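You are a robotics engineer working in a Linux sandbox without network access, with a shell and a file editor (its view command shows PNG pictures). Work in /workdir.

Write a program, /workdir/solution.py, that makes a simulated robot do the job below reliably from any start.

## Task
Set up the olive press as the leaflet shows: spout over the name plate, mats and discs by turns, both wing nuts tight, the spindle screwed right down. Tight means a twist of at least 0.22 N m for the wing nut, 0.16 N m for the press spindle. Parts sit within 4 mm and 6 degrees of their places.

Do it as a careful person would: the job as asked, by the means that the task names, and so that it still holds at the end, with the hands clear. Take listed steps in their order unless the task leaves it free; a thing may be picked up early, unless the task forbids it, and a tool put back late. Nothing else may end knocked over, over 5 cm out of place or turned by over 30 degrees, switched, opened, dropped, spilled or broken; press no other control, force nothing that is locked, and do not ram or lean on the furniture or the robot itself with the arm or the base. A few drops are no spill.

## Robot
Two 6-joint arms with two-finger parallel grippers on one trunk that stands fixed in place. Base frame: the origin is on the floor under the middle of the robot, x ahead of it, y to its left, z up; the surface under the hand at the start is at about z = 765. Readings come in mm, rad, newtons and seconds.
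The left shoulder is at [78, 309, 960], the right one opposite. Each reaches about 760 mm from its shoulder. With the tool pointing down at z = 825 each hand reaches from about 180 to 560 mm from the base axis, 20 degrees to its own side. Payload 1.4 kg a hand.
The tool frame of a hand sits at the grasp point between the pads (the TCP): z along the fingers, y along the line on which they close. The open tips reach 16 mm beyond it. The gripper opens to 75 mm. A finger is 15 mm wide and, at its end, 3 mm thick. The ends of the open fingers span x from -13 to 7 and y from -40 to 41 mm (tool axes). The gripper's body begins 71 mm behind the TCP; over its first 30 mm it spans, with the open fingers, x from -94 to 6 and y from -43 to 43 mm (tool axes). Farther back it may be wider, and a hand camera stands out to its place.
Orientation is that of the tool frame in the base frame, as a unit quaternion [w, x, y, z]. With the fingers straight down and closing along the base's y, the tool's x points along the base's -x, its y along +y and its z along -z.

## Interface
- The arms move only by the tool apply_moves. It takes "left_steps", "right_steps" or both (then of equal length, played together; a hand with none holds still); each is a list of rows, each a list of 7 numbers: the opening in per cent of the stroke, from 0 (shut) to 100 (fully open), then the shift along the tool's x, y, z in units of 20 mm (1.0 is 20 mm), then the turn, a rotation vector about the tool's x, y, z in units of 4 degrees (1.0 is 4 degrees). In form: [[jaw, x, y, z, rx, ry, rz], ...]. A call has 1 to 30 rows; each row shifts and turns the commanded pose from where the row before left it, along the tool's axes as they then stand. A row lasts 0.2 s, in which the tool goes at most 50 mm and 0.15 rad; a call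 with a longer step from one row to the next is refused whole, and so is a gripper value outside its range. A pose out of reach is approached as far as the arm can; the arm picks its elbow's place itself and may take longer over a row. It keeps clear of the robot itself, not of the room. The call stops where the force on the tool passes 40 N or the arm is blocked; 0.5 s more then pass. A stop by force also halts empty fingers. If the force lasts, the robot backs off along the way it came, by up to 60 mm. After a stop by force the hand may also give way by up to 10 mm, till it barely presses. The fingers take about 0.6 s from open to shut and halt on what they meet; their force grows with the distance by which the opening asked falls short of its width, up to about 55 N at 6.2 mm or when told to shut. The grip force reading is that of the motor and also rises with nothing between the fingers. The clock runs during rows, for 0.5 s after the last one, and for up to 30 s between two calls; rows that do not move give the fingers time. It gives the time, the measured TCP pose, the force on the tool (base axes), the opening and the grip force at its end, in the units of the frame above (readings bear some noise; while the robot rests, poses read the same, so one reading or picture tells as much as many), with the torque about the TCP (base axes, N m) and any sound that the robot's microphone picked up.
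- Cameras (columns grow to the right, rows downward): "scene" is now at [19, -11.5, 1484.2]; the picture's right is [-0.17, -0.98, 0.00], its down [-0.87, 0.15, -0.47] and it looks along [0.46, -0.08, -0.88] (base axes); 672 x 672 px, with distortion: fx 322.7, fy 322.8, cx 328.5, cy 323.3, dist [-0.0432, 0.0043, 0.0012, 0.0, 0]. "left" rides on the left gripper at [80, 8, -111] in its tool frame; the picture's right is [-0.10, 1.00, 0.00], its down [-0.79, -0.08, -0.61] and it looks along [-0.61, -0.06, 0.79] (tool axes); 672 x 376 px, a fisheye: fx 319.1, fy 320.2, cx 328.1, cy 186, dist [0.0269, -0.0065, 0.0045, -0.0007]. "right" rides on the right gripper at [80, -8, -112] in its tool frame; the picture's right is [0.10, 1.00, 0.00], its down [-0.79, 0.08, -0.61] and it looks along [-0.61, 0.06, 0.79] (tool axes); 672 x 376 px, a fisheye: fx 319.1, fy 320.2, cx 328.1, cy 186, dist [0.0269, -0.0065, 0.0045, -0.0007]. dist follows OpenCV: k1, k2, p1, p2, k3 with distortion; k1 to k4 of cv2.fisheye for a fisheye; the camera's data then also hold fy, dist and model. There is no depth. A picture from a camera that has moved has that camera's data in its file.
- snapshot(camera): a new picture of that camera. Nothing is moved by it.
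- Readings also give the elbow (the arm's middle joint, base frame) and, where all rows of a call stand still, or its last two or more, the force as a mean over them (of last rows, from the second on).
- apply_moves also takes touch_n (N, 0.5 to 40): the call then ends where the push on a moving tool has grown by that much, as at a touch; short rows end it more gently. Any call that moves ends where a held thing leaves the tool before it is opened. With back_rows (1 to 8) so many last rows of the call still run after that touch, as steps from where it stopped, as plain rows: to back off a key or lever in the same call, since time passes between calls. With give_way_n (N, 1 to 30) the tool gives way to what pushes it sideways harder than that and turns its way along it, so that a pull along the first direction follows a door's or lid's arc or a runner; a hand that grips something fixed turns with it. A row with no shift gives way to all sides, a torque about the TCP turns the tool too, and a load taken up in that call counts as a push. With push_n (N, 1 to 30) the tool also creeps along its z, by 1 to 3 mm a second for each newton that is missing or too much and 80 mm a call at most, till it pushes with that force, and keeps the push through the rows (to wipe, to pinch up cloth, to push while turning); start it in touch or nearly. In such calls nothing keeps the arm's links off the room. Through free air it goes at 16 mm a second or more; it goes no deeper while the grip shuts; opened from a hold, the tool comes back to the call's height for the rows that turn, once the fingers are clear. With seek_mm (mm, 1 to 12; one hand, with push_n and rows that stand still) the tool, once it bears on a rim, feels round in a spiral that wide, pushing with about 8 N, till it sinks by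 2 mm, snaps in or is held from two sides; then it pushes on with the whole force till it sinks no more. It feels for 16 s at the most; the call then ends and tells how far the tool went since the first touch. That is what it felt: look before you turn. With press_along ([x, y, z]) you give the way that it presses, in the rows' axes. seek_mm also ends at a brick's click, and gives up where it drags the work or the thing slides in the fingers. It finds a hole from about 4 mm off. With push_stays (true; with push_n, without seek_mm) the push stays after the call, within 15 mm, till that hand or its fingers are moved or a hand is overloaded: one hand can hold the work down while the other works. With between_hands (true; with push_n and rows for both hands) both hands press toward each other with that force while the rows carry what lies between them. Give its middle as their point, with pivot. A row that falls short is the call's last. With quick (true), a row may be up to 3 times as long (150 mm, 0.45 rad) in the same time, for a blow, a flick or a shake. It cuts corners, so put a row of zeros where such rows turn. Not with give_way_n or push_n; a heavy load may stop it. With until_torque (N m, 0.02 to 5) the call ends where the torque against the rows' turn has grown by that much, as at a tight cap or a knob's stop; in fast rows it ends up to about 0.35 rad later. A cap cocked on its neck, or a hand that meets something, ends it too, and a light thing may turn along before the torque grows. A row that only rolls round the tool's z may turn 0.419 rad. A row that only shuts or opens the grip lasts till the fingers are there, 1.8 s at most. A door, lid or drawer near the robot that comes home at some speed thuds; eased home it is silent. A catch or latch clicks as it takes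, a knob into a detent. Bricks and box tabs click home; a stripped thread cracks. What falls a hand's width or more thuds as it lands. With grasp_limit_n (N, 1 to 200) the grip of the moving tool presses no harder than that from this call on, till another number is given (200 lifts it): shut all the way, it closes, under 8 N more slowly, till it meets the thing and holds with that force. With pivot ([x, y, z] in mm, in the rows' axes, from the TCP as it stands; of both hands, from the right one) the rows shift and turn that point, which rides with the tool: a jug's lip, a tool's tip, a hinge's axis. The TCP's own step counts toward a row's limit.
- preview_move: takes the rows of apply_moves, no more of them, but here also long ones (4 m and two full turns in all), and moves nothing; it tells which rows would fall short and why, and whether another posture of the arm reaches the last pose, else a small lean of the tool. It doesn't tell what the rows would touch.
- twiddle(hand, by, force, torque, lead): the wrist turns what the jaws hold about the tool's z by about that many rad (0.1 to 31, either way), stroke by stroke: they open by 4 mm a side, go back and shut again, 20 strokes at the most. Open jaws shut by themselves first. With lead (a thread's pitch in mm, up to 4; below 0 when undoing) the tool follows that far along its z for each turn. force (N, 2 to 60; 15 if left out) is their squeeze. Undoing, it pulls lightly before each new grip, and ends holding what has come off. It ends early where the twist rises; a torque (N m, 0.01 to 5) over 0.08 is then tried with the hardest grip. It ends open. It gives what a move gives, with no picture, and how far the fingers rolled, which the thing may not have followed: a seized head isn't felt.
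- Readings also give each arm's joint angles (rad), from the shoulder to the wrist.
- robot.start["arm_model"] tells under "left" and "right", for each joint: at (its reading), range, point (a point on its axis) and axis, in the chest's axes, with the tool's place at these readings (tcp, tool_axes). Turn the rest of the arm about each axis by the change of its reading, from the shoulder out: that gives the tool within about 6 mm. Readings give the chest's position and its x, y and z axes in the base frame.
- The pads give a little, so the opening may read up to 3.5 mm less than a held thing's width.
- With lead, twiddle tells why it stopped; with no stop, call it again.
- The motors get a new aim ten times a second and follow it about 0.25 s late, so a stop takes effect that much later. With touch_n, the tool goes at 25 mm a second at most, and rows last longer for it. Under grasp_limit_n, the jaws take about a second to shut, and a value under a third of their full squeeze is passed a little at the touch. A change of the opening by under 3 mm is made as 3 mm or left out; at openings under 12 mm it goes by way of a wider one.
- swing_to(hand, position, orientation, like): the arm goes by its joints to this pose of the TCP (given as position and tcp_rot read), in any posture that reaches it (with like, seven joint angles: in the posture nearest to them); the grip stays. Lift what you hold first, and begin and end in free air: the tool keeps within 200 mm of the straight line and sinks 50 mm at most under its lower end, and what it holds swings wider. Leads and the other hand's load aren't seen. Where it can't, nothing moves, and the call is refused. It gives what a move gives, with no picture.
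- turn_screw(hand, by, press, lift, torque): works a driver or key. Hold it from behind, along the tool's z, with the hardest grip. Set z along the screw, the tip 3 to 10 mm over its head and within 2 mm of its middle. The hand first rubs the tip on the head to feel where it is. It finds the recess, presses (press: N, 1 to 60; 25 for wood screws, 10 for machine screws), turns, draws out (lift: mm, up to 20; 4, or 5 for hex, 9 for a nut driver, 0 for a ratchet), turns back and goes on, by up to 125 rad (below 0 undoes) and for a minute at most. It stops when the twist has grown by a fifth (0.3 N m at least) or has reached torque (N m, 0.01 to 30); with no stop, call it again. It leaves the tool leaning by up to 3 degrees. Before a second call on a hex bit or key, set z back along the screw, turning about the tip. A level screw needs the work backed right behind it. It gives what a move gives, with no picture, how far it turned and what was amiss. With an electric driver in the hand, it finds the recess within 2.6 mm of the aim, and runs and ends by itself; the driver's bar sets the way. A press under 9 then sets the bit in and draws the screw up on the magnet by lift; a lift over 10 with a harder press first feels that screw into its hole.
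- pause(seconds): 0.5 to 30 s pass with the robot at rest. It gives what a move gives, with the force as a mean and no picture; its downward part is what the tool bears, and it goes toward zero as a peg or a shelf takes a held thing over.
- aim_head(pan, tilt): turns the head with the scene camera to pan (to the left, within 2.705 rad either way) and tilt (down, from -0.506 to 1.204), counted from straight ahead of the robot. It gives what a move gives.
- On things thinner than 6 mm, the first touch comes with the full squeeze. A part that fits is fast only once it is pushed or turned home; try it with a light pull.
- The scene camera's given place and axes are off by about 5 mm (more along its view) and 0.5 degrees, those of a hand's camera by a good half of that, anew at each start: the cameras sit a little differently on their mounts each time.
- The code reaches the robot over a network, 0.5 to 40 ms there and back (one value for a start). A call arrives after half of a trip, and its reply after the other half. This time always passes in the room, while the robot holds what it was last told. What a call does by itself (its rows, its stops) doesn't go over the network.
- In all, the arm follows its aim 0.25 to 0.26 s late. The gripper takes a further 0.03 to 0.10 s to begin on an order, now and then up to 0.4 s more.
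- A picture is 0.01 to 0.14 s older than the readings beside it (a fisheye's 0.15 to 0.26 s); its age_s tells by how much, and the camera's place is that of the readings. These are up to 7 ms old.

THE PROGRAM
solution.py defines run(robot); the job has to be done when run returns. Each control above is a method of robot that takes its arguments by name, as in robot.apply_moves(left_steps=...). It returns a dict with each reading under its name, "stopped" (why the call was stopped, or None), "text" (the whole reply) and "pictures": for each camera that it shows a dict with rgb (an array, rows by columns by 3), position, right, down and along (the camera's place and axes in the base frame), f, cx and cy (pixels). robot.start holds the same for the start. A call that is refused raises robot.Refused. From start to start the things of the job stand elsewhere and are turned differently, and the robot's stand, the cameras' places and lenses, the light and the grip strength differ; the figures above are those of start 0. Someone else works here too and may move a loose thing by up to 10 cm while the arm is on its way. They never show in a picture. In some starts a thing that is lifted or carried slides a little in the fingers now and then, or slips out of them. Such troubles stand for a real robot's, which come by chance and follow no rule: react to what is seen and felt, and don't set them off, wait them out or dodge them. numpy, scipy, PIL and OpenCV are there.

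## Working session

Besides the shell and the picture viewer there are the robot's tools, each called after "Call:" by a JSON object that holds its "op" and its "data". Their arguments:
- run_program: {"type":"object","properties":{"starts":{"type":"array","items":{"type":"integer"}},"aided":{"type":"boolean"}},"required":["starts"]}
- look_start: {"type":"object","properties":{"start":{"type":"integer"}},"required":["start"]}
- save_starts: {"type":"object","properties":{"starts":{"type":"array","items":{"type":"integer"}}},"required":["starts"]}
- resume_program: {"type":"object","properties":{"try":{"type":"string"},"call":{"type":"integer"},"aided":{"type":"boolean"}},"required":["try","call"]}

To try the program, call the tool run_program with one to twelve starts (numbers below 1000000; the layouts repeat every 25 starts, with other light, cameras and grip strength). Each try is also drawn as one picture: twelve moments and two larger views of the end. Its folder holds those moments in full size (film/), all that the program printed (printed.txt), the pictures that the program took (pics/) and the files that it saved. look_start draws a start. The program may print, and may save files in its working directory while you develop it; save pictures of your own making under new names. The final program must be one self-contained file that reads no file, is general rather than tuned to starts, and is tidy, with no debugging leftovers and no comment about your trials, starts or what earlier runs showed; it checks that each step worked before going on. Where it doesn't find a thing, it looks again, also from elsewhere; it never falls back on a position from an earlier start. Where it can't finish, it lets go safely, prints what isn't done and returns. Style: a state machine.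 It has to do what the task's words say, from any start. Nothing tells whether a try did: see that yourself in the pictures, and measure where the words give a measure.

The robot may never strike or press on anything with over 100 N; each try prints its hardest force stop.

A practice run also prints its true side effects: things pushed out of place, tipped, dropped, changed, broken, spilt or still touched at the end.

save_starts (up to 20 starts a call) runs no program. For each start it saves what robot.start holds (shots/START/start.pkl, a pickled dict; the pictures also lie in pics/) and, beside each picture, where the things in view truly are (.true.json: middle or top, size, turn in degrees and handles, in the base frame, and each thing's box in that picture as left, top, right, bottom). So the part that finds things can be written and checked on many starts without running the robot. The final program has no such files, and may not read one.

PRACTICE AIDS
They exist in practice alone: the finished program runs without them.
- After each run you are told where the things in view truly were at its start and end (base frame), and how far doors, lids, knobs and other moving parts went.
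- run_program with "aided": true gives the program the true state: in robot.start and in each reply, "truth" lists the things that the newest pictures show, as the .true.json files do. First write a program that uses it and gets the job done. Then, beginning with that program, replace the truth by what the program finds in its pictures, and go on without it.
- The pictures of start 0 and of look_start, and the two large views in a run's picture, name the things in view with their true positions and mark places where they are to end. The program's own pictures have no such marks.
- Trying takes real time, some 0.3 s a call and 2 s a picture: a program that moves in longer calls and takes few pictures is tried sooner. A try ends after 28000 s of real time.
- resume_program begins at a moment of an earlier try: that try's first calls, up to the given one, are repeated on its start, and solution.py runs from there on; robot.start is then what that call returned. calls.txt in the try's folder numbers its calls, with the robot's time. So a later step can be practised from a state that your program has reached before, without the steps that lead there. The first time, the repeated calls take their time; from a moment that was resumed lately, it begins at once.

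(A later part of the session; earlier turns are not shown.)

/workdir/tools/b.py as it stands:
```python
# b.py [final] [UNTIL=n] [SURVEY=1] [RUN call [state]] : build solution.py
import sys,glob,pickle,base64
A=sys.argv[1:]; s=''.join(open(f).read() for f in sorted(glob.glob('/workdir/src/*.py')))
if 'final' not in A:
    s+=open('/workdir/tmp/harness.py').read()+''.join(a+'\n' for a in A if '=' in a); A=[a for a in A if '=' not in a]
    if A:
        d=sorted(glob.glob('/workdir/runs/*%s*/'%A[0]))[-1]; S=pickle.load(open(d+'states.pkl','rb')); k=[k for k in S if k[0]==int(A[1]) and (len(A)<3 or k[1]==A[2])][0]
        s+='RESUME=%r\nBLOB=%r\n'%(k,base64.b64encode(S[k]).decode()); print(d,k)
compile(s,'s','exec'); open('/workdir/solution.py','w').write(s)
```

Call:
{"op": "run_program", "data": {"starts": [203,228,225,237], "aided": true}}

```text
start 203: the program ran to its end; ended at 673 s after 248 calls; force stops 0; side effects: none; picture: runs/048_start203/film.png
truly, at the start (base frame, mm): olive press base middle [511.0, -60.0, 846.0], turned -90.0 degrees; oil pan middle [349.0, 230.0, 783.0], turned -21.0 degrees; centre pin middle [345.0, 124.0, 809.0], turned -91.0 degrees; steel disc middle [535.0, 125.0, 787.0], turned -91.0 degrees; filled olive mat middle [435.0, 127.0, 791.0], turned -91.0 degrees; steel disc middle [447.0, 227.0, 787.0], turned -91.0 degrees; filled olive mat middle [542.0, 225.0, 791.0], turned -91.0 degrees; filled olive mat middle [426.0, -238.0, 791.0], turned -91.0 degrees; cross beam middle [251.0, -340.0, 781.0], turned -92.0 degrees; pressing block middle [529.0, -357.0, 786.0], turned -91.0 degrees; wing nut middle [392.0, -327.0, 784.0], turned 99.0 degrees; wing nut middle [406.0, -395.0, 784.0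], turned -112.0 degrees; press spindle middle [531.0, -250.0, 803.0], turned -81.0 degrees; press part tray middle [430.0, -308.0, 780.0], turned -91.0 degrees; press part tray middle [441.0, 192.0, 778.0], turned -91.0 degrees; wire napkin holder middle [630.0, 545.0, 811.0], turned 166.0 degrees
truly, at the end (base frame, mm): olive press base middle [511.0, -60.0, 846.0], turned -90.0 degrees; oil pan middle [349.0, 230.0, 783.0], turned -21.0 degrees; centre pin middle [345.0, 124.0, 809.0], turned -91.0 degrees; steel disc middle [535.0, 125.0, 787.0], turned -91.0 degrees; filled olive mat middle [435.0, 127.0, 791.0], turned -91.0 degrees; steel disc middle [447.0, 227.0, 787.0], turned -91.0 degrees; filled olive mat middle [542.0, 225.0, 791.0], turned -91.0 degrees; filled olive mat middle [426.0, -238.0, 791.0], turned -91.0 degrees; cross beam middle [511.0, -59.0, 907.0], turned 90.0 degrees; pressing block middle [529.0, -357.0, 786.0], turned -91.0 degrees; wing nut middle [392.0, -327.0, 784.0], turned 99.0 degrees; wing nut middle [406.0, -395.0, 784.0], turned -112.0 degrees; press spindle middle [531.0, -250.0, 803.0], turned -81.0 degrees; press part tray middle [430.0, -308.0, 780.0], turned -91.0 degrees; press part tray middle [441.0, 192.0, 778.0], turned -91.0 degrees; wire napkin holder middle [630.0, 545.0, 811.0], turned 166.0 degrees
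The press is set up.

start 228: the program ran to its end; ended at 614 s after 231 calls; force stops 0; side effects: none; picture: runs/048_start228/film.png
truly, at the start (base frame, mm): olive press base middle [511.0, -60.0, 846.0], turned -90.0 degrees; oil pan middle [349.0, 230.0, 783.0], turned -21.0 degrees; centre pin middle [345.0, 124.0, 809.0], turned -91.0 degrees; steel disc middle [535.0, 125.0, 787.0], turned -91.0 degrees; filled olive mat middle [435.0, 127.0, 791.0], turned -91.0 degrees; steel disc middle [447.0, 227.0, 787.0], turned -91.0 degrees; filled olive mat middle [542.0, 225.0, 791.0], turned -91.0 degrees; filled olive mat middle [426.0, -238.0, 791.0], turned -91.0 degrees; cross beam middle [251.0, -340.0, 781.0], turned -92.0 degrees; pressing block middle [529.0, -357.0, 786.0], turned -91.0 degrees; wing nut middle [392.0, -327.0, 784.0], turned 99.0 degrees; wing nut middle [406.0, -395.0, 784.0], turned -112.0 degrees; press spindle middle [531.0, -250.0, 803.0], turned -81.0 degrees; press part tray middle [430.0, -308.0, 780.0], turned -91.0 degrees; press part tray middle [441.0, 192.0, 778.0], turned -91.0 degrees; wire napkin holder middle [630.0, 545.0, 811.0], turned 166.0 degrees
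truly, at the end (base frame, mm): olive press base middle [511.0, -60.0, 846.0], turned -90.0 degrees; oil pan middle [349.0, 230.0, 783.0], turned -21.0 degrees; centre pin middle [345.0, 124.0, 809.0], turned -91.0 degrees; steel disc middle [535.0, 125.0, 787.0], turned -91.0 degrees; filled olive mat middle [435.0, 127.0, 791.0], turned -91.0 degrees; steel disc middle [447.0, 227.0, 787.0], turned -91.0 degrees; filled olive mat middle [542.0, 225.0, 791.0], turned -91.0 degrees; filled olive mat middle [426.0, -238.0, 791.0], turned -91.0 degrees; cross beam middle [511.0, -61.0, 907.0], turned 90.0 degrees; pressing block middle [529.0, -357.0, 786.0], turned -91.0 degrees; wing nut middle [460.0, -376.0, 784.0], turned 94.0 degrees; wing nut middle [406.0, -395.0, 784.0], turned -112.0 degrees; press spindle middle [531.0, -250.0, 803.0], turned -81.0 degrees; press part tray middle [430.0, -308.0, 780.0], turned -91.0 degrees; press part tray middle [441.0, 192.0, 778.0], turned -91.0 degrees; wire napkin holder middle [630.0, 545.0, 811.0], turned 166.0 degrees
The press is set up.

start 225: the program ran to its end; ended at 400 s after 143 calls; force stops 0; side effects: none; picture: runs/048_start225/film.png
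truly, at the start (base frame, mm): olive press base middle [511.0, -60.0, 846.0], turned -90.0 degrees; oil pan middle [345.0, 235.0, 783.0], turned -18.0 degrees; centre pin middle [346.0, 129.0, 809.0], turned -88.0 degrees; steel disc middle [536.0, 140.0, 787.0], turned -88.0 degrees; filled olive mat middle [436.0, 136.0, 791.0], turned -88.0 degrees; steel disc middle [443.0, 237.0, 787.0], turned -88.0 degrees; filled olive mat middle [538.0, 240.0, 791.0], turned -88.0 degrees; filled olive mat middle [426.0, -238.0, 791.0], turned -91.0 degrees; cross beam middle [330.0, -306.0, 791.0], turned -91.0 degrees; pressing block middle [529.0, -357.0, 786.0], turned -91.0 degrees; wing nut middle [415.0, -316.0, 784.0], turned -21.0 degrees; wing nut middle [392.0, -364.0, 784.0], turned 168.0 degrees; press spindle middle [571.0, -277.0, 786.0], turned -128.0 degrees; press part tray middle [430.0, -308.0, 780.0], turned -91.0 degrees; press part tray middle [439.0, 202.0, 778.0], turned -88.0 degrees; wire napkin holder middle [630.0, 545.0, 811.0], turned 166.0 degrees
truly, at the end (base frame, mm): olive press base middle [511.0, -60.0, 846.0], turned -90.0 degrees; oil pan middle [345.0, 235.0, 783.0], turned -18.0 degrees; centre pin middle [346.0, 129.0, 809.0], turned -88.0 degrees; steel disc middle [536.0, 140.0, 787.0], turned -88.0 degrees; filled olive mat middle [436.0, 136.0, 791.0], turned -88.0 degrees; steel disc middle [443.0, 237.0, 787.0], turned -88.0 degrees; filled olive mat middle [538.0, 240.0, 791.0], turned -88.0 degrees; filled olive mat middle [426.0, -238.0, 791.0], turned -91.0 degrees; cross beam middle [512.0, -61.0, 907.0], turned -90.0 degrees; pressing block middle [529.0, -357.0, 786.0], turned -91.0 degrees; wing nut middle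 [415.0, -316.0, 784.0], turned -21.0 degrees; wing nut middle [392.0, -364.0, 784.0], turned 168.0 degrees; press spindle middle [571.0, -277.0, 786.0], turned -128.0 degrees; press part tray middle [430.0, -308.0, 780.0], turned -91.0 degrees; press part tray middle [439.0, 202.0, 778.0], turned -88.0 degrees; wire napkin holder middle [630.0, 545.0, 811.0], turned 166.0 degrees
The press is set up.

start 237: the program ran to its end; ended at 420 s after 152 calls; force stops 0; side effects: none; picture: runs/048_start237/film.png
truly, at the start (base frame, mm): olive press base middle [511.0, -60.0, 846.0], turned -90.0 degrees; oil pan middle [336.0, 237.0, 783.0], turned -18.0 degrees; centre pin middle [338.0, 131.0, 809.0], turned -88.0 degrees; steel disc middle [528.0, 143.0, 787.0], turned -88.0 degrees; filled olive mat middle [428.0, 140.0, 791.0], turned -88.0 degrees; steel disc middle [434.0, 240.0, 787.0], turned -88.0 degrees; filled olive mat middle [529.0, 243.0, 791.0], turned -88.0 degrees; filled olive mat middle [426.0, -238.0, 791.0], turned -91.0 degrees; cross beam middle [262.0, -371.0, 782.0], turned -88.0 degrees; pressing block middle [529.0, -357.0, 786.0], turned -91.0 degrees; wing nut middle [478.0, -301.0, 784.0], turned -170.0 degrees; wing nut middle [378.0, -360.0, 784.0], turned 169.0 degrees; press spindle middle [531.0, -250.0, 803.0], turned -81.0 degrees; press part tray middle [430.0, -308.0, 780.0], turned -91.0 degrees; press part tray middle [430.0, 205.0, 778.0], turned -88.0 degrees; wire napkin holder middle [630.0, 545.0, 811.0], turned 166.0 degrees
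truly, at the end (base frame, mm): olive press base middle [511.0, -60.0, 846.0], turned -90.0 degrees; oil pan middle [336.0, 237.0, 783.0], turned -18.0 degrees; centre pin middle [338.0, 131.0, 809.0], turned -88.0 degrees; steel disc middle [528.0, 143.0, 787.0], turned -88.0 degrees; filled olive mat middle [428.0, 140.0, 791.0], turned -88.0 degrees; steel disc middle [434.0, 240.0, 787.0], turned -88.0 degrees; filled olive mat middle [529.0, 243.0, 791.0], turned -88.0 degrees; filled olive mat middle [426.0, -238.0, 791.0], turned -91.0 degrees; cross beam middle [511.0, -61.0, 907.0], turned -91.0 degrees; pressing block middle [529.0, -357.0, 786.0], turned -91.0 degrees; wing nut middle [478.0, -301.0, 784.0], turned -170.0 degrees; wing nut middle [378.0, -360.0, 784.0], turned 169.0 degrees; press spindle middle [531.0, -250.0, 803.0], turned -81.0 degrees; press part tray middle [430.0, -308.0, 780.0], turned -91.0 degrees; press part tray middle [430.0, 205.0, 778.0], turned -88.0 degrees; wire napkin holder middle [630.0, 545.0, 811.0], turned 166.0 degrees
The press is set up.
```

```bash
cd /workdir; for r in runs/048_*; do echo == $r; grep -v -E "found (pan|mat|disc|nut|pin|block|spindle)" $r/log.txt | cut -c1-135 | head -70; done
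```

```text
== runs/048_start203
0 0s SURVEY beam 
  [1]r base 0.69/90 tray 0.69/94 tray 0.72/143 
  [2]r base 0.59/122 tray 0.61/88 tray 0.77/136 
  [3]l base 0.62/97 tray 0.69/140 tray 0.40/100 
  [4]l base 0.43/134 tray 0.75/137 tray 0.35/87 
18 37s LOCATE beam 
  found beam [ 239.1 -343.   781.2] y177 t89.3
  [5]l base 0.57/288 tray 0.79/106 tray 0.50/122 
21 229s LOCATE beam 
21 230s EXAMINE beam 
  [6]r beam 0.67/114 d0.7/1.6 [ 239.3 -343.7  781.2] y178 t90.8 TRUE [251.0, -340.0] z765.0 y-92 t90
  grain True facing -0.58 FLIPPED
26 243s PICK beam right w20 o36 p10 h93
  [7]r beam 0.55/92 d0.7/0.5 [ 258.7 -343.9  780.9] y178 t89.1 TRUE [251.0, -340.0] z765.0 y-92 t90
  closed 19.5 miss [-0.7 -0.2 -1. ]
  [8]r beam 0.53/60 d1.1/0.8 [ 256.7 -343.3  805.8] y177 t88.4 TRUE [248.0, -340.0] z790.0 y-92 t89
37 270s CARRY beam 
40 307s FIT beam right w21 o37 p89 h-10
  [9]r beam 0.69/62 d1.3/1.1 [508.8 -63.8 940. ] y1 t0.7 TRUE [509.0, -60.0] z939.0 y90 t0
  [10]l beam 0.78/44 d1.0/0.1 [508.6 -64.7 939.9] y1 t0.6 TRUE [509.0, -60.0] z939.0 y90 t0
  settle 4  lower False mouth [ 0.  0. 30.] from [1.  1.4 4.9] to [ 0.1  1.2 29.2]
  [11]r beam 0.67/63 d0.8/0.1 [508.2 -64.1 935.4] y-0 t0.2 TRUE [509.0, -59.0] z935.0 y89 t0
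  [12]l beam 0.76/44 d0.1/0.1 [508.1 -64.2 935.4] y-0 t0.1 TRUE [509.0, -59.0] z935.0 y89 t0
  settle 4  lower False mouth [ 0.  0. 30.] from [0.3 0.4 4.1] to [-0.3  1.2 29.1]
  [13]r beam 0.69/63 d0.1/0.2 [509.3 -63.4 933.7] y-0 t0.5 TRUE [510.0, -58.0] z933.0 y89 t0
  [14]l beam 0.76/13 d0.3/0.3 [509.3 -63.2 933.6] y0 t0.5 TRUE [510.0, -58.0] z933.0 y89 t0
  settle 4  lower False mouth [ 0.1 -0.5 30. ] from [0.1 1.  3.5] to [ 0.3 -1.2 29.1]
  [15]r beam 0.69/63 d0.2/0.1 [508.2 -64.1 933.1] y-0 t0.4 TRUE [509.0, -59.0] z933.0 y89 t0
  [16]l beam 0.77/13 d0.2/0.1 [508.3 -63.9 933. ] y-1 t0.4 TRUE [509.0, -59.0] z933.0 y89 t0
  settle 4  lower False mouth [ 0.4  0.6 30. ] from [ 0.3 -1.7  2.6] to [ 1.8  0.9 30.1]
  [17]r beam 0.68/63 d0.3/0.1 [508.6 -63.6 932.9] y0 t0.6 TRUE [509.0, -59.0] z933.0 y90 t0
  [18]l beam 0.77/45 d0.3/0.3 [508.7 -63.3 932.8] y0 t0.5 TRUE [509.0, -59.0] z933.0 y90 t0
  settle 2  lower False mouth [-0.8 -0.1 30. ] from [-0.2  0.1  3.3] to [-0.4 -0.3 29.4]
  [19]r beam 0.69/63 d0.4/0.2 [509.  -62.6 937.2] y-1 t0.1 TRUE [510.0, -59.0] z936.0 y88 t0
  [20]l beam 0.75/44 d0.2/0.2 [508.9 -62.4 937. ] y-1 t0.2 TRUE [510.0, -59.0] z936.0 y88 t0
  settle 4  lower False mouth [ 0.9 -0.5 30. ] from [-0.3  0.1  4. ] to [ 0.8  0.6 29.4]
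Setback with the beam: it does not go onto the base.
116 598s RECOVER beam 
116 598s CARRY beam 
120 605s FIT beam right w21 o37 p89 h-11
  [21]r beam 0.70/63 d0.3/0.2 [509.3 -63.6 937.7] y-0 t0.1 TRUE [510.0, -59.0] z937.0 y89 t0
  [22]l beam 0.68/54 d0.5/0.3 [508.9 -63.8 937.5] y-0 t0.0 TRUE [510.0, -59.0] z937.0 y89 t0
  settle 4  lower False mouth [ 0.  0. 30.] from [-0.3  0.9  5.1] to [ 0.9 -0.9 29.3]
  [23]r beam 0.69/63 d0.9/0.2 [508.6 -63.  936.3] y-0 t0.0 TRUE [510.0, -59.0] z936.0 y89 t0
  [24]l beam 0.72/51 d0.3/0.6 [508.3 -63.1 936.1] y-1 t0.1 TRUE [510.0, -59.0] z936.0 y89 t0
  settle 4  lower False mouth [ 0.  0. 30.] from [-0.3 -0.2  2.6] to [ 0.9  0.2 29.7]
  [25]r beam 0.69/64 d0.5/0.5 [508.3 -62.8 937.1] y0 t0.1 TRUE [509.0, -58.0] z937.0 y90 t0
  [26]l beam 0.77/37 d0.2/0.1 [508.5 -62.7 937.1] y-0 t0.0 TRUE [509.0, -58.0] z937.0 y90 t0
  settle 3  lower False mouth [ 0.1 -0.5 30. ] from [-0.3 -0.4  3.1] to [ 0.9 -0.7 29.2]
  [27]r beam 0.66/64 d0.3/0.1 [507.9 -62.5 933.4] y-0 t0.6 TRUE [508.0, -58.0] z933.0 y90 t0
  [28]l beam 0.78/37 d0.4/0.1 [507.9 -62.2 933.3] y-0 t0.6 TRUE [508.0, -58.0] z933.0 y90 t0
  settle 4  lower False mouth [ 0.4  0.6 30. ] from [-0.3  0.8  2.9] to [-0.1  1.4 28.5]
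  [29]r beam 0.66/63 d0.4/0.1 [508.8 -62.3 935.4] y0 t0.5 TRUE [509.0, -58.0] z935.0 y90 t0
  [30]l beam 0.72/54 d1.1/0.4 [508.4 -63.2 935.1] y1 t0.3 TRUE [509.0, -58.0] z935.0 y90 t0
  settle 1  lower False mouth [-0.8 -0.1 30. ] from [ 0.3 -0.2  3.1] to [-0.2 -1.1 30. ]
  [31]r beam 0.70/64 d0.8/0.3 [507.6 -63.  936.5] y-1 t0.2 TRUE [509.0, -58.0] z936.0 y88 t0
  [32]l beam 0.77/49 d0.5/0.6 [507.5 -63.4 936.4] y-2 t0.2 TRUE [509.0, -58.0] z936.0 y88 t0
  settle 4  lower False mouth [ 0.9 -0.5 30. ] from [-0.4 -0.2  1.9] to [ 1.5 -0.6 29.2]
Setback with the beam: it does not go onto the base.
196 942s RECOVER beam 
196 942s CARRY beam 
201 969s SET_DOWN beam right w21 o37 p11 h-71
  [33]r beam 0.49/65 d0.7/0.4 [317.6 -57.2 811.5] y20 t90.0 TRUE [329.0, -48.0] z795.0 y110 t90
  [34]r beam 0.67/90 d1.7/1.9 [318.9 -57.  782.7] y22 t90.4 TRUE [330.0, -48.0] z765.0 y110 t90
206 982s PICK beam left w20 o36 p8 h-73
  [35]l beam 0.56/90 d1.1/0.8 [319.2 -58.  782.4] y-158 t90.1 TRUE [330.0, -48.0] z765.0 y110 t90 LOW leaflet 0.16/40
  closed 19.5 miss [ 0.5 -0.5  0.3]
  [36]l beam 0.43/67 d2.6/1.9 [318.  -57.5 802.5] y-160 t89.6 TRUE [328.0, -47.0] z787.0 y109 t90
220 1020s CARRY beam 
223 1040s FIT beam left w21 o37 p90 h-8
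== runs/048_start225
0 0s SURVEY beam 
  [1]r base 0.74/70 tray 0.68/94 tray 0.71/131 
  [2]r base 0.56/117 tray 0.59/88 tray 0.77/135 
  [3]l base 0.71/101 tray 0.76/139 tray 0.59/100 
  [4]l base 0.61/154 tray 0.85/136 tray 0.56/91 
18 36s LOCATE beam 
  found beam [ 327.9 -305.9  781.1] y-2 t0.3
  [5]r base 0.65/301 tray 0.81/112 tray 0.72/112 
23 235s LOCATE beam 
  [6]r base 0.69/219 tray 0.38/14 tray 0.82/166 
26 242s LOCATE beam 
  [7]l base 0.67/167 tray 0.83/190 tray 0.00/0 
31 253s LOCATE beam 
31 259s PICK beam left w32 o48 p50 h-91
  [8]l beam 0.54/114 d1.2/0.3 [ 328.  -307.2  801. ] y59 t179.8 TRUE [330.0, -306.0] z781.0 y-91 t0
  closed 31.7 miss [ 1.6  1.2 -1. ]
  [9]l beam 0.54/107 d2.0/1.2 [ 328.7 -305.2  821.2] y36 t178.4 TRUE [331.0, -304.0] z798.0 y-91 t0
41 289s CARRY beam 
43 305s SET_DOWN beam left w33 o49 p51 h-70
  [10]l beam 0.49/111 d1.6/0.3 [318.8 -52.3 849.3] y122 t179.6 TRUE [320.0, -53.0] z825.0 y-70 t1
  [11]l beam 0.26/86 d0.0/0.0 [322.2 -52.7 784.5] y-65 t179.9 TRUE [314.0, -54.0] z765.0 y-67 t0
48 316s LOCATE beam 
  [12]r base 0.71/160 tray 0.75/143 tray 0.74/135 
53 327s LOCATE beam 
  found beam [312.4 -53.9 765.5] y23 t0.2
53 337s EXAMINE beam 
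  [13]r beam 0.74/143 d1.1/0.6 [313.3 -54.2 765. ] y23 t0.8 TRUE [314.0, -54.0] z765.0 y-67 t0
  grain True facing 0.91 
56 347s PICK beam right w32 o48 p40 h112
  [14]r beam 0.75/94 d1.2/0.9 [312.4 -54.9 765.3] y23 t0.1 TRUE [314.0, -54.0] z765.0 y-67 t0
  closed 31.7 miss [-0.8 -0.2 -0. ]
  [15]r beam 0.57/130 d1.0/0.5 [311.4 -56.5 789.6] y23 t0.4 TRUE [313.0, -54.0] z788.0 y-67 t0
67 377s CARRY beam 
69 389s FIT beam right w33 o49 p40 h91
  [16]r beam 0.64/129 d1.6/0.9 [509.4 -61.  939.9] y1 t0.2 TRUE [510.0, -58.0] z939.0 y-90 t0
  [17]l beam 0.80/50 d0.7/0.1 [509.5 -60.3 939.6] y1 t0.2 TRUE [510.0, -58.0] z939.0 y-90 t0
  settle 4  lower True mouth [ 0.  0. 30.] from [-1.2  1.4  3.8] to [ 1.2 -0.5  0.8]
Setback with the beam: FLIP.
86 457s RECOVER beam 
86 457s LOCATE beam 
  [18]r base 0.71/158 tray 0.75/143 tray 0.74/134 
92 467s LOCATE beam 
  found beam [245.1  25.3 791.1] y-3 t86.2
92 475s EXAMINE beam 
  [19]l beam 0.27/127 d0.0/0.0 [245.1  25.3 791.1] y-3 t86.2 TRUE [511.0, -60.0] z897.0 y-91 t0
Setback with the beam: it is not where it was.
97 487s RECOVER beam 
97 487s LOCATE beam 
  [20]r base 0.70/159 tray 0.76/142 tray 0.74/135 
102 496s LOCATE beam 
  [21]r base 0.67/227 tray 0.71/144 tray 0.72/103 
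105 514s LOCATE beam 
  found beam [509.9 -61.5 896.8] y178 t0.5
105 522s EXAMINE beam 
  [22]r beam 0.75/150 d2.3/1.1 [511.6 -60.1 896.3] y179 t0.5 TRUE [511.0, -60.0] z897.0 y-91 t0
  grain True facing 0.77 
108 531s PICK beam right w32 o48 p50 h89
  [23]r beam 0.66/88 d1.4/0.3 [510.2 -60.1 896.4] y-1 t0.2 TRUE [511.0, -60.0] z897.0 y-91 t0 LOW leaflet 0.21/63
  closed 31.7 miss [ 0.4 -0.5  0.5]
  [24]r beam 0.54/117 d0.7/0.5 [510.  -59.4 939.1] y-0 t0.5 TRUE [511.0, -59.0] z939.0 y-90 t0
118 550s CARRY beam 
120 553s FIT beam right w33 o49 p50 h90
  [25]r beam 0.53/118 d0.3/0.2 [509.1 -61.8 934.9] y-0 t0.9 TRUE [509.0, -60.0] z935.0 y-90 t1
  [26]l beam 0.83/51 d0.1/0.1 [509.1 -61.8 934.8] y-0 t0.9 TRUE [509.0, -60.0] z935.0 y-90 t1
  settle 4  lower True mouth [ 0.  0. 30.] from [-0.7  0.1  1.8] to [ 1.7 -1.3  0.3]
136 631s INSPECT beam 
  [27]l beam 0.74/70 d0.6/1.5 [510.9 -63.1 896.9] y-2 t0.9 TRUE [512.0, -61.0] z897.0 y-90 t0
  [28]r beam 0.66/90 d0.6/1.7 [510.6 -62.6 897.1] y0 t0.4 TRUE [512.0, -61.0] z897.0 y-90 t0 LOW leaflet 0.19/63
138 634s FINISH  
The press is set up.
== runs/048_start228
0 0s SURVEY beam 
  [1]r base 0.64/87 tray 0.69/137 tray 0.67/97 
  [2]r base 0.59/123 tray 0.74/136 tray 0.64/84 
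  [3]l base 0.66/92 tray 0.55/98 tray 0.69/134 
  [4]l base 0.56/127 tray 0.50/91 tray 0.82/131 
16 29s LOCATE beam 
  found beam [ 259.4 -337.9  782.7] y178 t90.6
16 200s EXAMINE beam 
  [5]r beam 0.78/112 d1.6/1.7 [ 260.7 -338.5  782.2] y179 t89.1 TRUE [251.0, -340.0] z765.0 y-92 t90 LOW nut 0.02/42
  grain True facing -0.61 
21 229s PICK beam right w20 o36 p10 h94
  [6]r beam 0.61/90 d1.6/0.9 [ 259.3 -337.9  782. ] y178 t88.7 TRUE [251.0, -340.0] z765.0 y-92 t90 LOW nut 0.01/42
  closed 19.5 miss [ 0.4 -0.9  0.5]
  [7]r beam 0.56/59 d0.9/0.6 [ 260.4 -337.3  807.5] y178 t88.2 TRUE [252.0, -340.0] z790.0 y-92 t88 LOW nut 0.01/46
31 252s CARRY beam 
34 291s FIT beam right w21 o37 p89 h-10
  [8]r beam 0.65/60 d4.9/1.7 [514.  -59.1 940.5] y1 t1.1 TRUE [514.0, -60.0] z939.0 y90 t1
  [9]l beam 0.81/45 d1.0/0.9 [514.1 -60.1 940.3] y1 t1.2 TRUE [514.0, -60.0] z939.0 y90 t1
  settle 4  lower False mouth [ 0. -0. 30.] from [ 0.8 -0.4  2.5] to [-0.3  0.5 28.4]
  [10]r beam 0.67/65 d0.7/0.3 [509.3 -59.  934.8] y0 t0.2 TRUE [509.0, -59.0] z935.0 y89 t1
  [11]l beam 0.83/46 d0.3/0.2 [509.2 -59.2 934.6] y0 t0.2 TRUE [509.0, -59.0] z935.0 y89 t1
  settle 2  lower False mouth [ 0. -0. 30.] from [ 0.1 -0.3  2.5] to [ 0.4  0.4 28.4]
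  [12]r beam 0.68/65 d0.5/0.1 [509.1 -58.8 935.8] y-0 t0.3 TRUE [509.0, -59.0] z935.0 y89 t1
  [13]l beam 0.68/21 d0.1/0.3 [509.2 -58.8 935.7] y-0 t0.4 TRUE [509.0, -59.0] z935.0 y89 t1
  settle 4  lower False mouth [ 0.1 -0.5 30. ] from [-0.3  0.8  3.2] to [ 0.4  0.3 29.1]
  [14]r beam 0.66/66 d0.3/0.1 [508.5 -58.9 935.2] y-0 t0.3 TRUE [508.0, -60.0] z935.0 y89 t1
  [15]l beam 0.76/16 d0.4/0.4 [508.5 -59.2 935.2] y0 t0.3 TRUE [508.0, -60.0] z935.0 y89 t1
  settle 3  lower False mouth [ 0.4  0.6 30. ] from [-0.4 -0.1  4. ] to [ 0.7  0.3 28.9]
  [16]r beam 0.69/65 d0.3/0.5 [509.3 -58.2 934.7] y0 t0.5 TRUE [509.0, -58.0] z934.0 y90 t1
  [17]l beam 0.85/47 d0.8/0.3 [509.4 -57.5 934.4] y1 t0.6 TRUE [509.0, -58.0] z934.0 y90 t1
  settle 3  lower False mouth [-0.8 -0.2 30. ] from [ 0.4 -0.2  3.6] to [ 0.1 -0.6 28.6]
  [18]r beam 0.68/65 d0.6/0.4 [509.3 -58.8 935.6] y-1 t0.3 TRUE [508.0, -59.0] z935.0 y88 t0
  [19]l beam 0.83/44 d0.4/0.1 [509.3 -59.1 935.5] y-1 t0.4 TRUE [508.0, -59.0] z935.0 y88 t0
  settle 2  lower False mouth [ 0.9 -0.5 30. ] from [-0.3  0.1  3.7] to [ 0.2 -0.3 28.4]
Setback with the beam: it does not go onto the base.
106 573s RECOVER beam 
106 573s CARRY beam 
110 581s FIT beam right w21 o37 p89 h-12
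  [20]r beam 0.68/66 d0.5/0.3 [510.  -59.7 937.1] y0 t0.3 TRUE [509.0, -60.0] z937.0 y89 t1
  [21]l beam 0.85/45 d0.3/0.3 [510.  -59.8 936.8] y-0 t0.4 TRUE [509.0, -60.0] z937.0 y89 t1
  settle 4  lower False mouth [ 0. -0. 30.] from [-0.5  0.3  3.2] to [ 1.5 -0.6 29.8]
  [22]r beam 0.69/65 d0.2/0.3 [509.7 -58.9 936.6] y0 t0.2 TRUE [509.0, -59.0] z936.0 y89 t0
  [23]l beam 0.84/46 d0.4/0.4 [509.7 -59.2 936.3] y-0 t0.1 TRUE [509.0, -59.0] z936.0 y89 t0
  settle 4  lower False mouth [ 0. -0. 30.] from [0.1 0.  2.2] to [-0.1  1.6 29.4]
  [24]r beam 0.69/65 d0.3/0.3 [508.5 -58.1 936.1] y-0 t0.1 TRUE [508.0, -58.0] z935.0 y89 t1
  [25]l beam 0.73/17 d0.4/0.3 [508.5 -57.8 935.9] y-0 t0.1 TRUE [508.0, -58.0] z935.0 y89 t1
  settle 1  lower False mouth [ 0.1 -0.5 30. ] from [-0.1  0.   3.1] to [ 0.5 -0.  28.6]
  [26]r beam 0.68/65 d0.5/0.3 [508.9 -58.8 934.6] y-0 t0.2 TRUE [509.0, -60.0] z934.0 y89 t1
  [27]l beam 0.76/16 d0.3/0.3 [508.9 -59.  934.6] y0 t0.1 TRUE [509.0, -60.0] z934.0 y89 t1
  settle 4  lower False mouth [ 0.5  0.6 30. ] from [-0.7 -0.3  3.8] to [ 0.8  0.4 29.1]
  [28]r beam 0.69/65 d0.5/0.1 [510.3 -58.3 936.6] y1 t0.5 TRUE [509.0, -58.0] z935.0 y90 t1
  [29]l beam 0.81/45 d0.4/0.2 [510.1 -58.3 936.3] y1 t0.4 TRUE [509.0, -58.0] z935.0 y90 t1
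  settle 1  lower False mouth [-0.8 -0.2 30. ] from [0.  0.  2.7] to [ 0.4 -0.7 29. ]
  [30]r beam 0.69/66 d0.5/0.2 [508.7 -59.3 934.1] y-2 t0.3 TRUE [508.0, -59.0] z934.0 y88 t1
  [31]l beam 0.85/43 d0.1/0.1 [508.7 -59.4 934.1] y-1 t0.3 TRUE [508.0, -59.0] z934.0 y88 t1
  settle 2  lower False mouth [ 0.9 -0.5 30. ] from [-0.3 -0.1  2.6] to [ 0.9  0.6 28.9]
Setback with the beam: it does not go onto the base.
180 878s RECOVER beam 
180 878s CARRY beam 
185 901s SET_DOWN beam right w21 o37 p12 h-55
  [32]r beam 0.37/66 d0.6/1.3 [321.5 -57.5 810. ] y39 t90.0 TRUE [330.0, -51.0] z792.0 y130 t91
  [33]r beam 0.56/104 d1.9/0.8 [318.8 -56.1 782.1] y40 t90.9 TRUE [328.0, -50.0] z765.0 y130 t90
190 914s PICK beam left w20 o36 p1 h-133
  [34]l beam 0.53/112 d0.8/0.9 [318.4 -55.4 782.2] y-139 t91.0 TRUE [328.0, -50.0] z765.0 y130 t90
  closed 19.5 miss [ 1.6 -0.4  1.6]
  [35]l beam 0.52/25 d0.6/1.3 [318.3 -55.4 803.8] y-141 t90.7 TRUE [328.0, -51.0] z787.0 y129 t91
203 944s CARRY beam 
206 964s FIT beam left w21 o37 p90 h1
  [36]l beam 0.73/21 d1.0/1.2 [509.5 -58.5 937.8] y179 t0.4 TRUE [510.0, -61.0] z938.0 y90 t0
  [37]r beam 0.83/53 d1.0/1.3 [510.  -57.6 937.8] y-180 t0.2 TRUE [510.0, -61.0] z938.0 y90 t0
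== runs/048_start237
0 0s SURVEY beam 
  [1]r base 0.64/84 tray 0.68/91 tray 0.57/125 
  [2]r base 0.54/118 tray 0.58/86 tray 0.76/132 
  [3]l base 0.66/82 tray 0.79/107 tray 0.50/99 
  [4]l base 0.58/130 tray 0.82/137 tray 0.45/92 
18 35s LOCATE beam 
  found beam [ 260.7 -373.3  770.4] y2 t26.0
  [5]l base 0.66/260 tray 0.80/103 tray 0.63/128 
21 227s LOCATE beam 
Setback with the beam: no grip takes it to its seat.
21 232s RECOVER beam 
21 232s LOCATE beam 
  [6]r base 0.61/59 tray 0.66/111 tray 0.58/120 
26 246s LOCATE beam 
  found beam [ 264.  -372.4  773.1] y2 t30.0
26 251s EXAMINE beam 
  [7]r beam 0.77/164 d0.6/0.4 [ 263.9 -373.1  772.9] y2 t29.7 TRUE [262.0, -371.0] z765.0 y-88 t30
  grain True facing 0.93 
29 260s PICK beam right w32 o40 p42 h52
  [8]r beam 0.73/110 d0.4/0.6 [ 263.6 -372.8  773.1] y-178 t29.7 TRUE [262.0, -371.0] z765.0 y-88 t30 LOW leaflet 0.19/25
  closed 31.6 miss [-0.2 -0.1  0.6]
  [9]r beam 0.42/102 d1.0/3.0 [ 263.1 -371.6  798.6] y-177 t30.0 TRUE [262.0, -371.0] z789.0 y-88 t30
39 284s CARRY beam 
41 296s FIT beam right w33 o49 p27 h90
  [10]r beam 0.58/99 d1.5/0.4 [508.9 -61.  939.7] y180 t0.3 TRUE [511.0, -59.0] z930.0 y-90 t4
  [11]l beam 0.83/59 d2.6/4.8 [510.  -61.9 937.5] y179 t4.7 TRUE [511.0, -59.0] z930.0 y-90 t4
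  settle 2  lower True mouth [ 0.  0. 30.] from [-0.1 -0.3  3.6] to [ 1.4 -0.7  1.7]
Setback with the beam: FLIP.
55 362s RECOVER beam 
55 362s LOCATE beam 
  [12]r base 0.64/212 tray 0.81/65 tray 0.65/189 
61 376s LOCATE beam 
  found beam [511.2 -60.8 895.2] y1 t0.7
61 384s EXAMINE beam 
  [13]r beam 0.66/122 d3.5/1.2 [508.6 -62.6 896.8] y0 t0.4 TRUE [511.0, -61.0] z897.0 y-89 t0
  grain True facing 0.77 
64 396s PICK beam left w32 o48 p50 h-89
  [14]l beam 0.51/98 d1.1/0.8 [509.8 -62.7 896.9] y-179 t0.7 TRUE [511.0, -61.0] z897.0 y-89 t0 LOW leaflet 0.20/66
  closed 31.6 miss [-1.  -0.2  0.5]
  [15]l beam 0.45/115 d6.5/5.1 [509.3 -59.  937.2] y-180 t4.9 TRUE [511.0, -60.0] z943.0 y-90 t1 LOW leaflet 0.20/65
76 424s CARRY beam 
78 428s FIT beam left w33 o49 p55 h-90
  [16]l beam 0.46/109 d1.2/0.6 [507.9 -61.4 934.7] y180 t0.9 TRUE [510.0, -64.0] z932.0 y-91 t4
  [17]r beam 0.78/51 d5.5/5.4 [507.9 -63.7 939.7] y-177 t3.5 TRUE [510.0, -64.0] z932.0 y-91 t4 LOW leaflet 0.17/63
  settle 4  lower False mouth [ 0.  0. 30.] from [ 2.2 -1.5 11. ] to [ 2.4 -3.3 35.3]
  [18]l beam 0.12/18 d1.3/0.1 [509.6 -63.3 937. ] y180 t0.4 TRUE [512.0, -61.0] z928.0 y-93 t2
  [19]r beam 0.76/51 d6.0/3.2 [509.5 -62.3 931.2] y-179 t2.9 TRUE [512.0, -61.0] z928.0 y-93 t2 LOW leaflet 0.17/63
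  settle 4  lower False mouth [ 0.  0. 30.] from [0.7 0.1 3.5] to [ 2.2 -1.2 29.1]
  [20]l beam 0.39/122 d3.4/1.2 [508.4 -61.5 940.2] y-180 t1.4 TRUE [510.0, -58.0] z938.0 y-96 t2
  [21]r beam 0.78/71 d0.8/6.3 [508.5 -60.7 940. ] y174 t1.7 TRUE [510.0, -58.0] z938.0 y-96 t2
  settle 4  lower False mouth [ 0.  -0.5 30. ] from [1.6 1.2 3.6] to [ 0.7 -2.6 28. ]
  [22]l beam 0.34/20 d1.4/3.0 [509.3 -62.2 932.3] y-179 t3.0 TRUE [511.0, -60.0] z933.0 y-89 t0
  [23]r beam 0.60/68 d2.1/1.4 [509.4 -62.4 930.2] y-180 t1.6 TRUE [511.0, -60.0] z933.0 y-89 t0
  settle 4  lower False mouth [ 0.4  0.6 30. ] from [-0.2 -0.5  4. ] to [ 0.8 -3.  27.7]
  [24]l beam 0.48/112 d3.2/5.6 [508.6 -60.2 930.6] y-178 t5.6 TRUE [510.0, -60.0] z933.0 y-88 t2
  [25]r beam 0.83/43 d5.7/3.9 [509.2 -60.3 936.3] y-178 t1.7 TRUE [510.0, -60.0] z933.0 y-88 t2 LOW leaflet 0.18/63
  settle 4  lower True mouth [-0.8 -0.1 30. ] from [-0.5 -1.   5.9] to [-0.  -0.5  0.7]
145 747s INSPECT beam 
  [26]r beam 0.63/90 d0.4/1.1 [508.2 -62.6 897.6] y178 t0.3 TRUE [511.0, -61.0] z897.0 y-91 t0 LOW leaflet 0.18/63
  [27]l beam 0.46/96 d0.6/0.3 [508.6 -62.2 897.4] y178 t0.4 TRUE [511.0, -61.0] z897.0 y-91 t0
147 751s FINISH  
The press is set up.
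```

```bash
cd /workdir && for s in 203 228; do tail -5 runs/048_start$s/log.txt | cut -c1-130; done; rm -rf tmp/src_049; cp -r src tmp/src_049; python tools/b.py final && python -m py_compile solution.py && python -c "import solution" && diff tmp/final_046.py solution.py; awk 'length>135' solution.py | wc -l; grep -n -i -E "harness|chaos|truth|pickle|open\(|FLIP" solution.py; cp solution.py tmp/final_049.py; ls runs | grep -E "start(253|226|227|231|233|238|239|242|243|247)$"
```

```text
240 1110s INSPECT beam 
  [39]r beam 0.67/82 d0.3/0.6 [508.5 -62.6 896.7] y180 t0.5 TRUE [511.0, -59.0] z897.0 y90 t0
  [40]l beam 0.66/86 d0.8/1.0 [509.  -62.  896.4] y-180 t0.6 TRUE [511.0, -59.0] z897.0 y90 t0
242 1113s FINISH  
The press is set up.
223 1040s INSPECT beam 
  [38]r beam 0.68/99 d0.3/0.4 [509.7 -57.9 896.4] y-179 t0.2 TRUE [511.0, -61.0] z897.0 y90 t0
  [39]l beam 0.67/86 d0.9/0.4 [509.5 -58.8 896.5] y-180 t0.4 TRUE [511.0, -61.0] z897.0 y90 t0 LOW leaflet 0.21/69
225 1043s FINISH  
The press is set up.
8c8
< with choose between the steps, set_down for a new grip and recover after whatever did not work.
---
> with choose between the steps, examine for a tumbled beam, set_down for a new grip and recover after a setback.
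497,498c497,498
<     for y, r in ((-POST_Y, 5.0), (POST_Y, 5.0), (0.0, 7.9)):
<         for z in (0, 20):
---
>     for z in (0, 20):
>         for y, r in ((-POST_Y, 5.0), (POST_Y, 5.0), (0.0, 7.9)):
500c500
<     s.circle(13.4, 20, (1, 0), **PAINTED)
---
>         s.circle(13.4, z, (1, 0), **PAINTED)
931a932,948
> def read_grain(view, beam, others):
>     """Tells the beam's faces apart by the dark streak along its underside; gives whether the view shows enough for that."""
>     facing = unit(apply(inv(beam.T), view.T[:3, 3]) - 10 * UP)[2]
>     across, along = np.arange(-7, 7.1, 0.5), np.r_[-61:-17, 18:62]
>     grid = apply(beam.T, [(x, y, 20 * (facing > 0)) for y in along for x in across])
>     uv = view.project(grid)
>     rgb = sample(view.rgb, uv)
>     clear = (view.shows(uv) & view.unhidden(grid, others) & (rgb[:, 1] < 245)).reshape(len(along), -1).all(1)
>     if clear.sum() < 45 or abs(facing) < 0.3:
>         return False
>     shade = cv2.GaussianBlur(np.log(rgb.mean(1) + 5).reshape(len(along), -1)[clear], (0, 0), 1.2)
>     streak = np.median((shade[:, :-12] + shade[:, 12:]) / 2 - shade[:, 6:-6], 0).max()
>     if (streak > 0.015 + 0.03 * abs(facing)) == (facing > 0):
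>         beam.T = beam.T @ tipped(0, 180, 10)
>     return True
> 
> 
1470c1487,1488
<                     body.T = likeliest(self.views, [body.copy(body.T @ tipped(0, a, 10)) for a in range(0, 360, 15)], others).T
---
>                     rolls = [body.T @ tipped(0, a, 10) for a in range(0, 360, 15)]
>                     body.T = likeliest(self.views, [body.copy(T) for T in rolls if tilt_of(T) < 100], others).T
1864c1882
<         self.part = self.hold = self.release = self.berth = self.search = self.view = self.errand = None
---
>         self.part = self.hold = self.release = self.berth = self.search = self.view = self.errand = self.examined = None
2055a2074,2075
>         if self.step.name == "beam" and self.examined not in loose and (self.lost or tilt_of(loose[0].T) > 45):
>             return self.examine
2083a2104,2122
>     def examine(self):
>         """Finds the top of a beam that lies on its side or may have rolled over; the spindle screws in from there only."""
>         self.part = beam = self.loose("beam")[0]
>         middle, room = apply(beam.T, 10 * UP), Room(self.world.bodies + [TRUNK])
>         eyes = [around(middle, bearing, rise, distance)
>                 for distance in (190, 230, 270) for bearing in range(0, 360, 15) for rise in (35, 50, 65)]
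>         eyes.sort(key=lambda eye: -abs((eye - middle) @ beam.T[:3, 2]) / np.sum((eye - middle) ** 2))
>         stands = ((arm, T) for eye in eyes for arm in self.world.arms for T in vantages(arm, room, middle, [eye]))
>         for arm, T in itertools.islice(stands, self.troubles, self.troubles + 12, 3):
>             self.go(arm, T)
>             self.world.loosen(beam, spread(2, 0.4, 1, 3))
>             if not self.look(arm).confirms(beam):
>                 self.lose(beam)
>                 raise Setback("it is not where it was")
>             if read_grain(self.view, beam, self.world.others(beam)):
>                 break
>         self.examined = beam
>         return self.choose
> 
2111c2150,2151
<         legs = not self.regrip and self.plan(self.part)[1] or plan_move(self.world, self.part)[1]
---
>         aside = functools.partial(plan_move, self.world)
>         legs = self.regrip and aside(self.part)[1] or self.plan(self.part)[1] or aside(self.part)[1]
3
```

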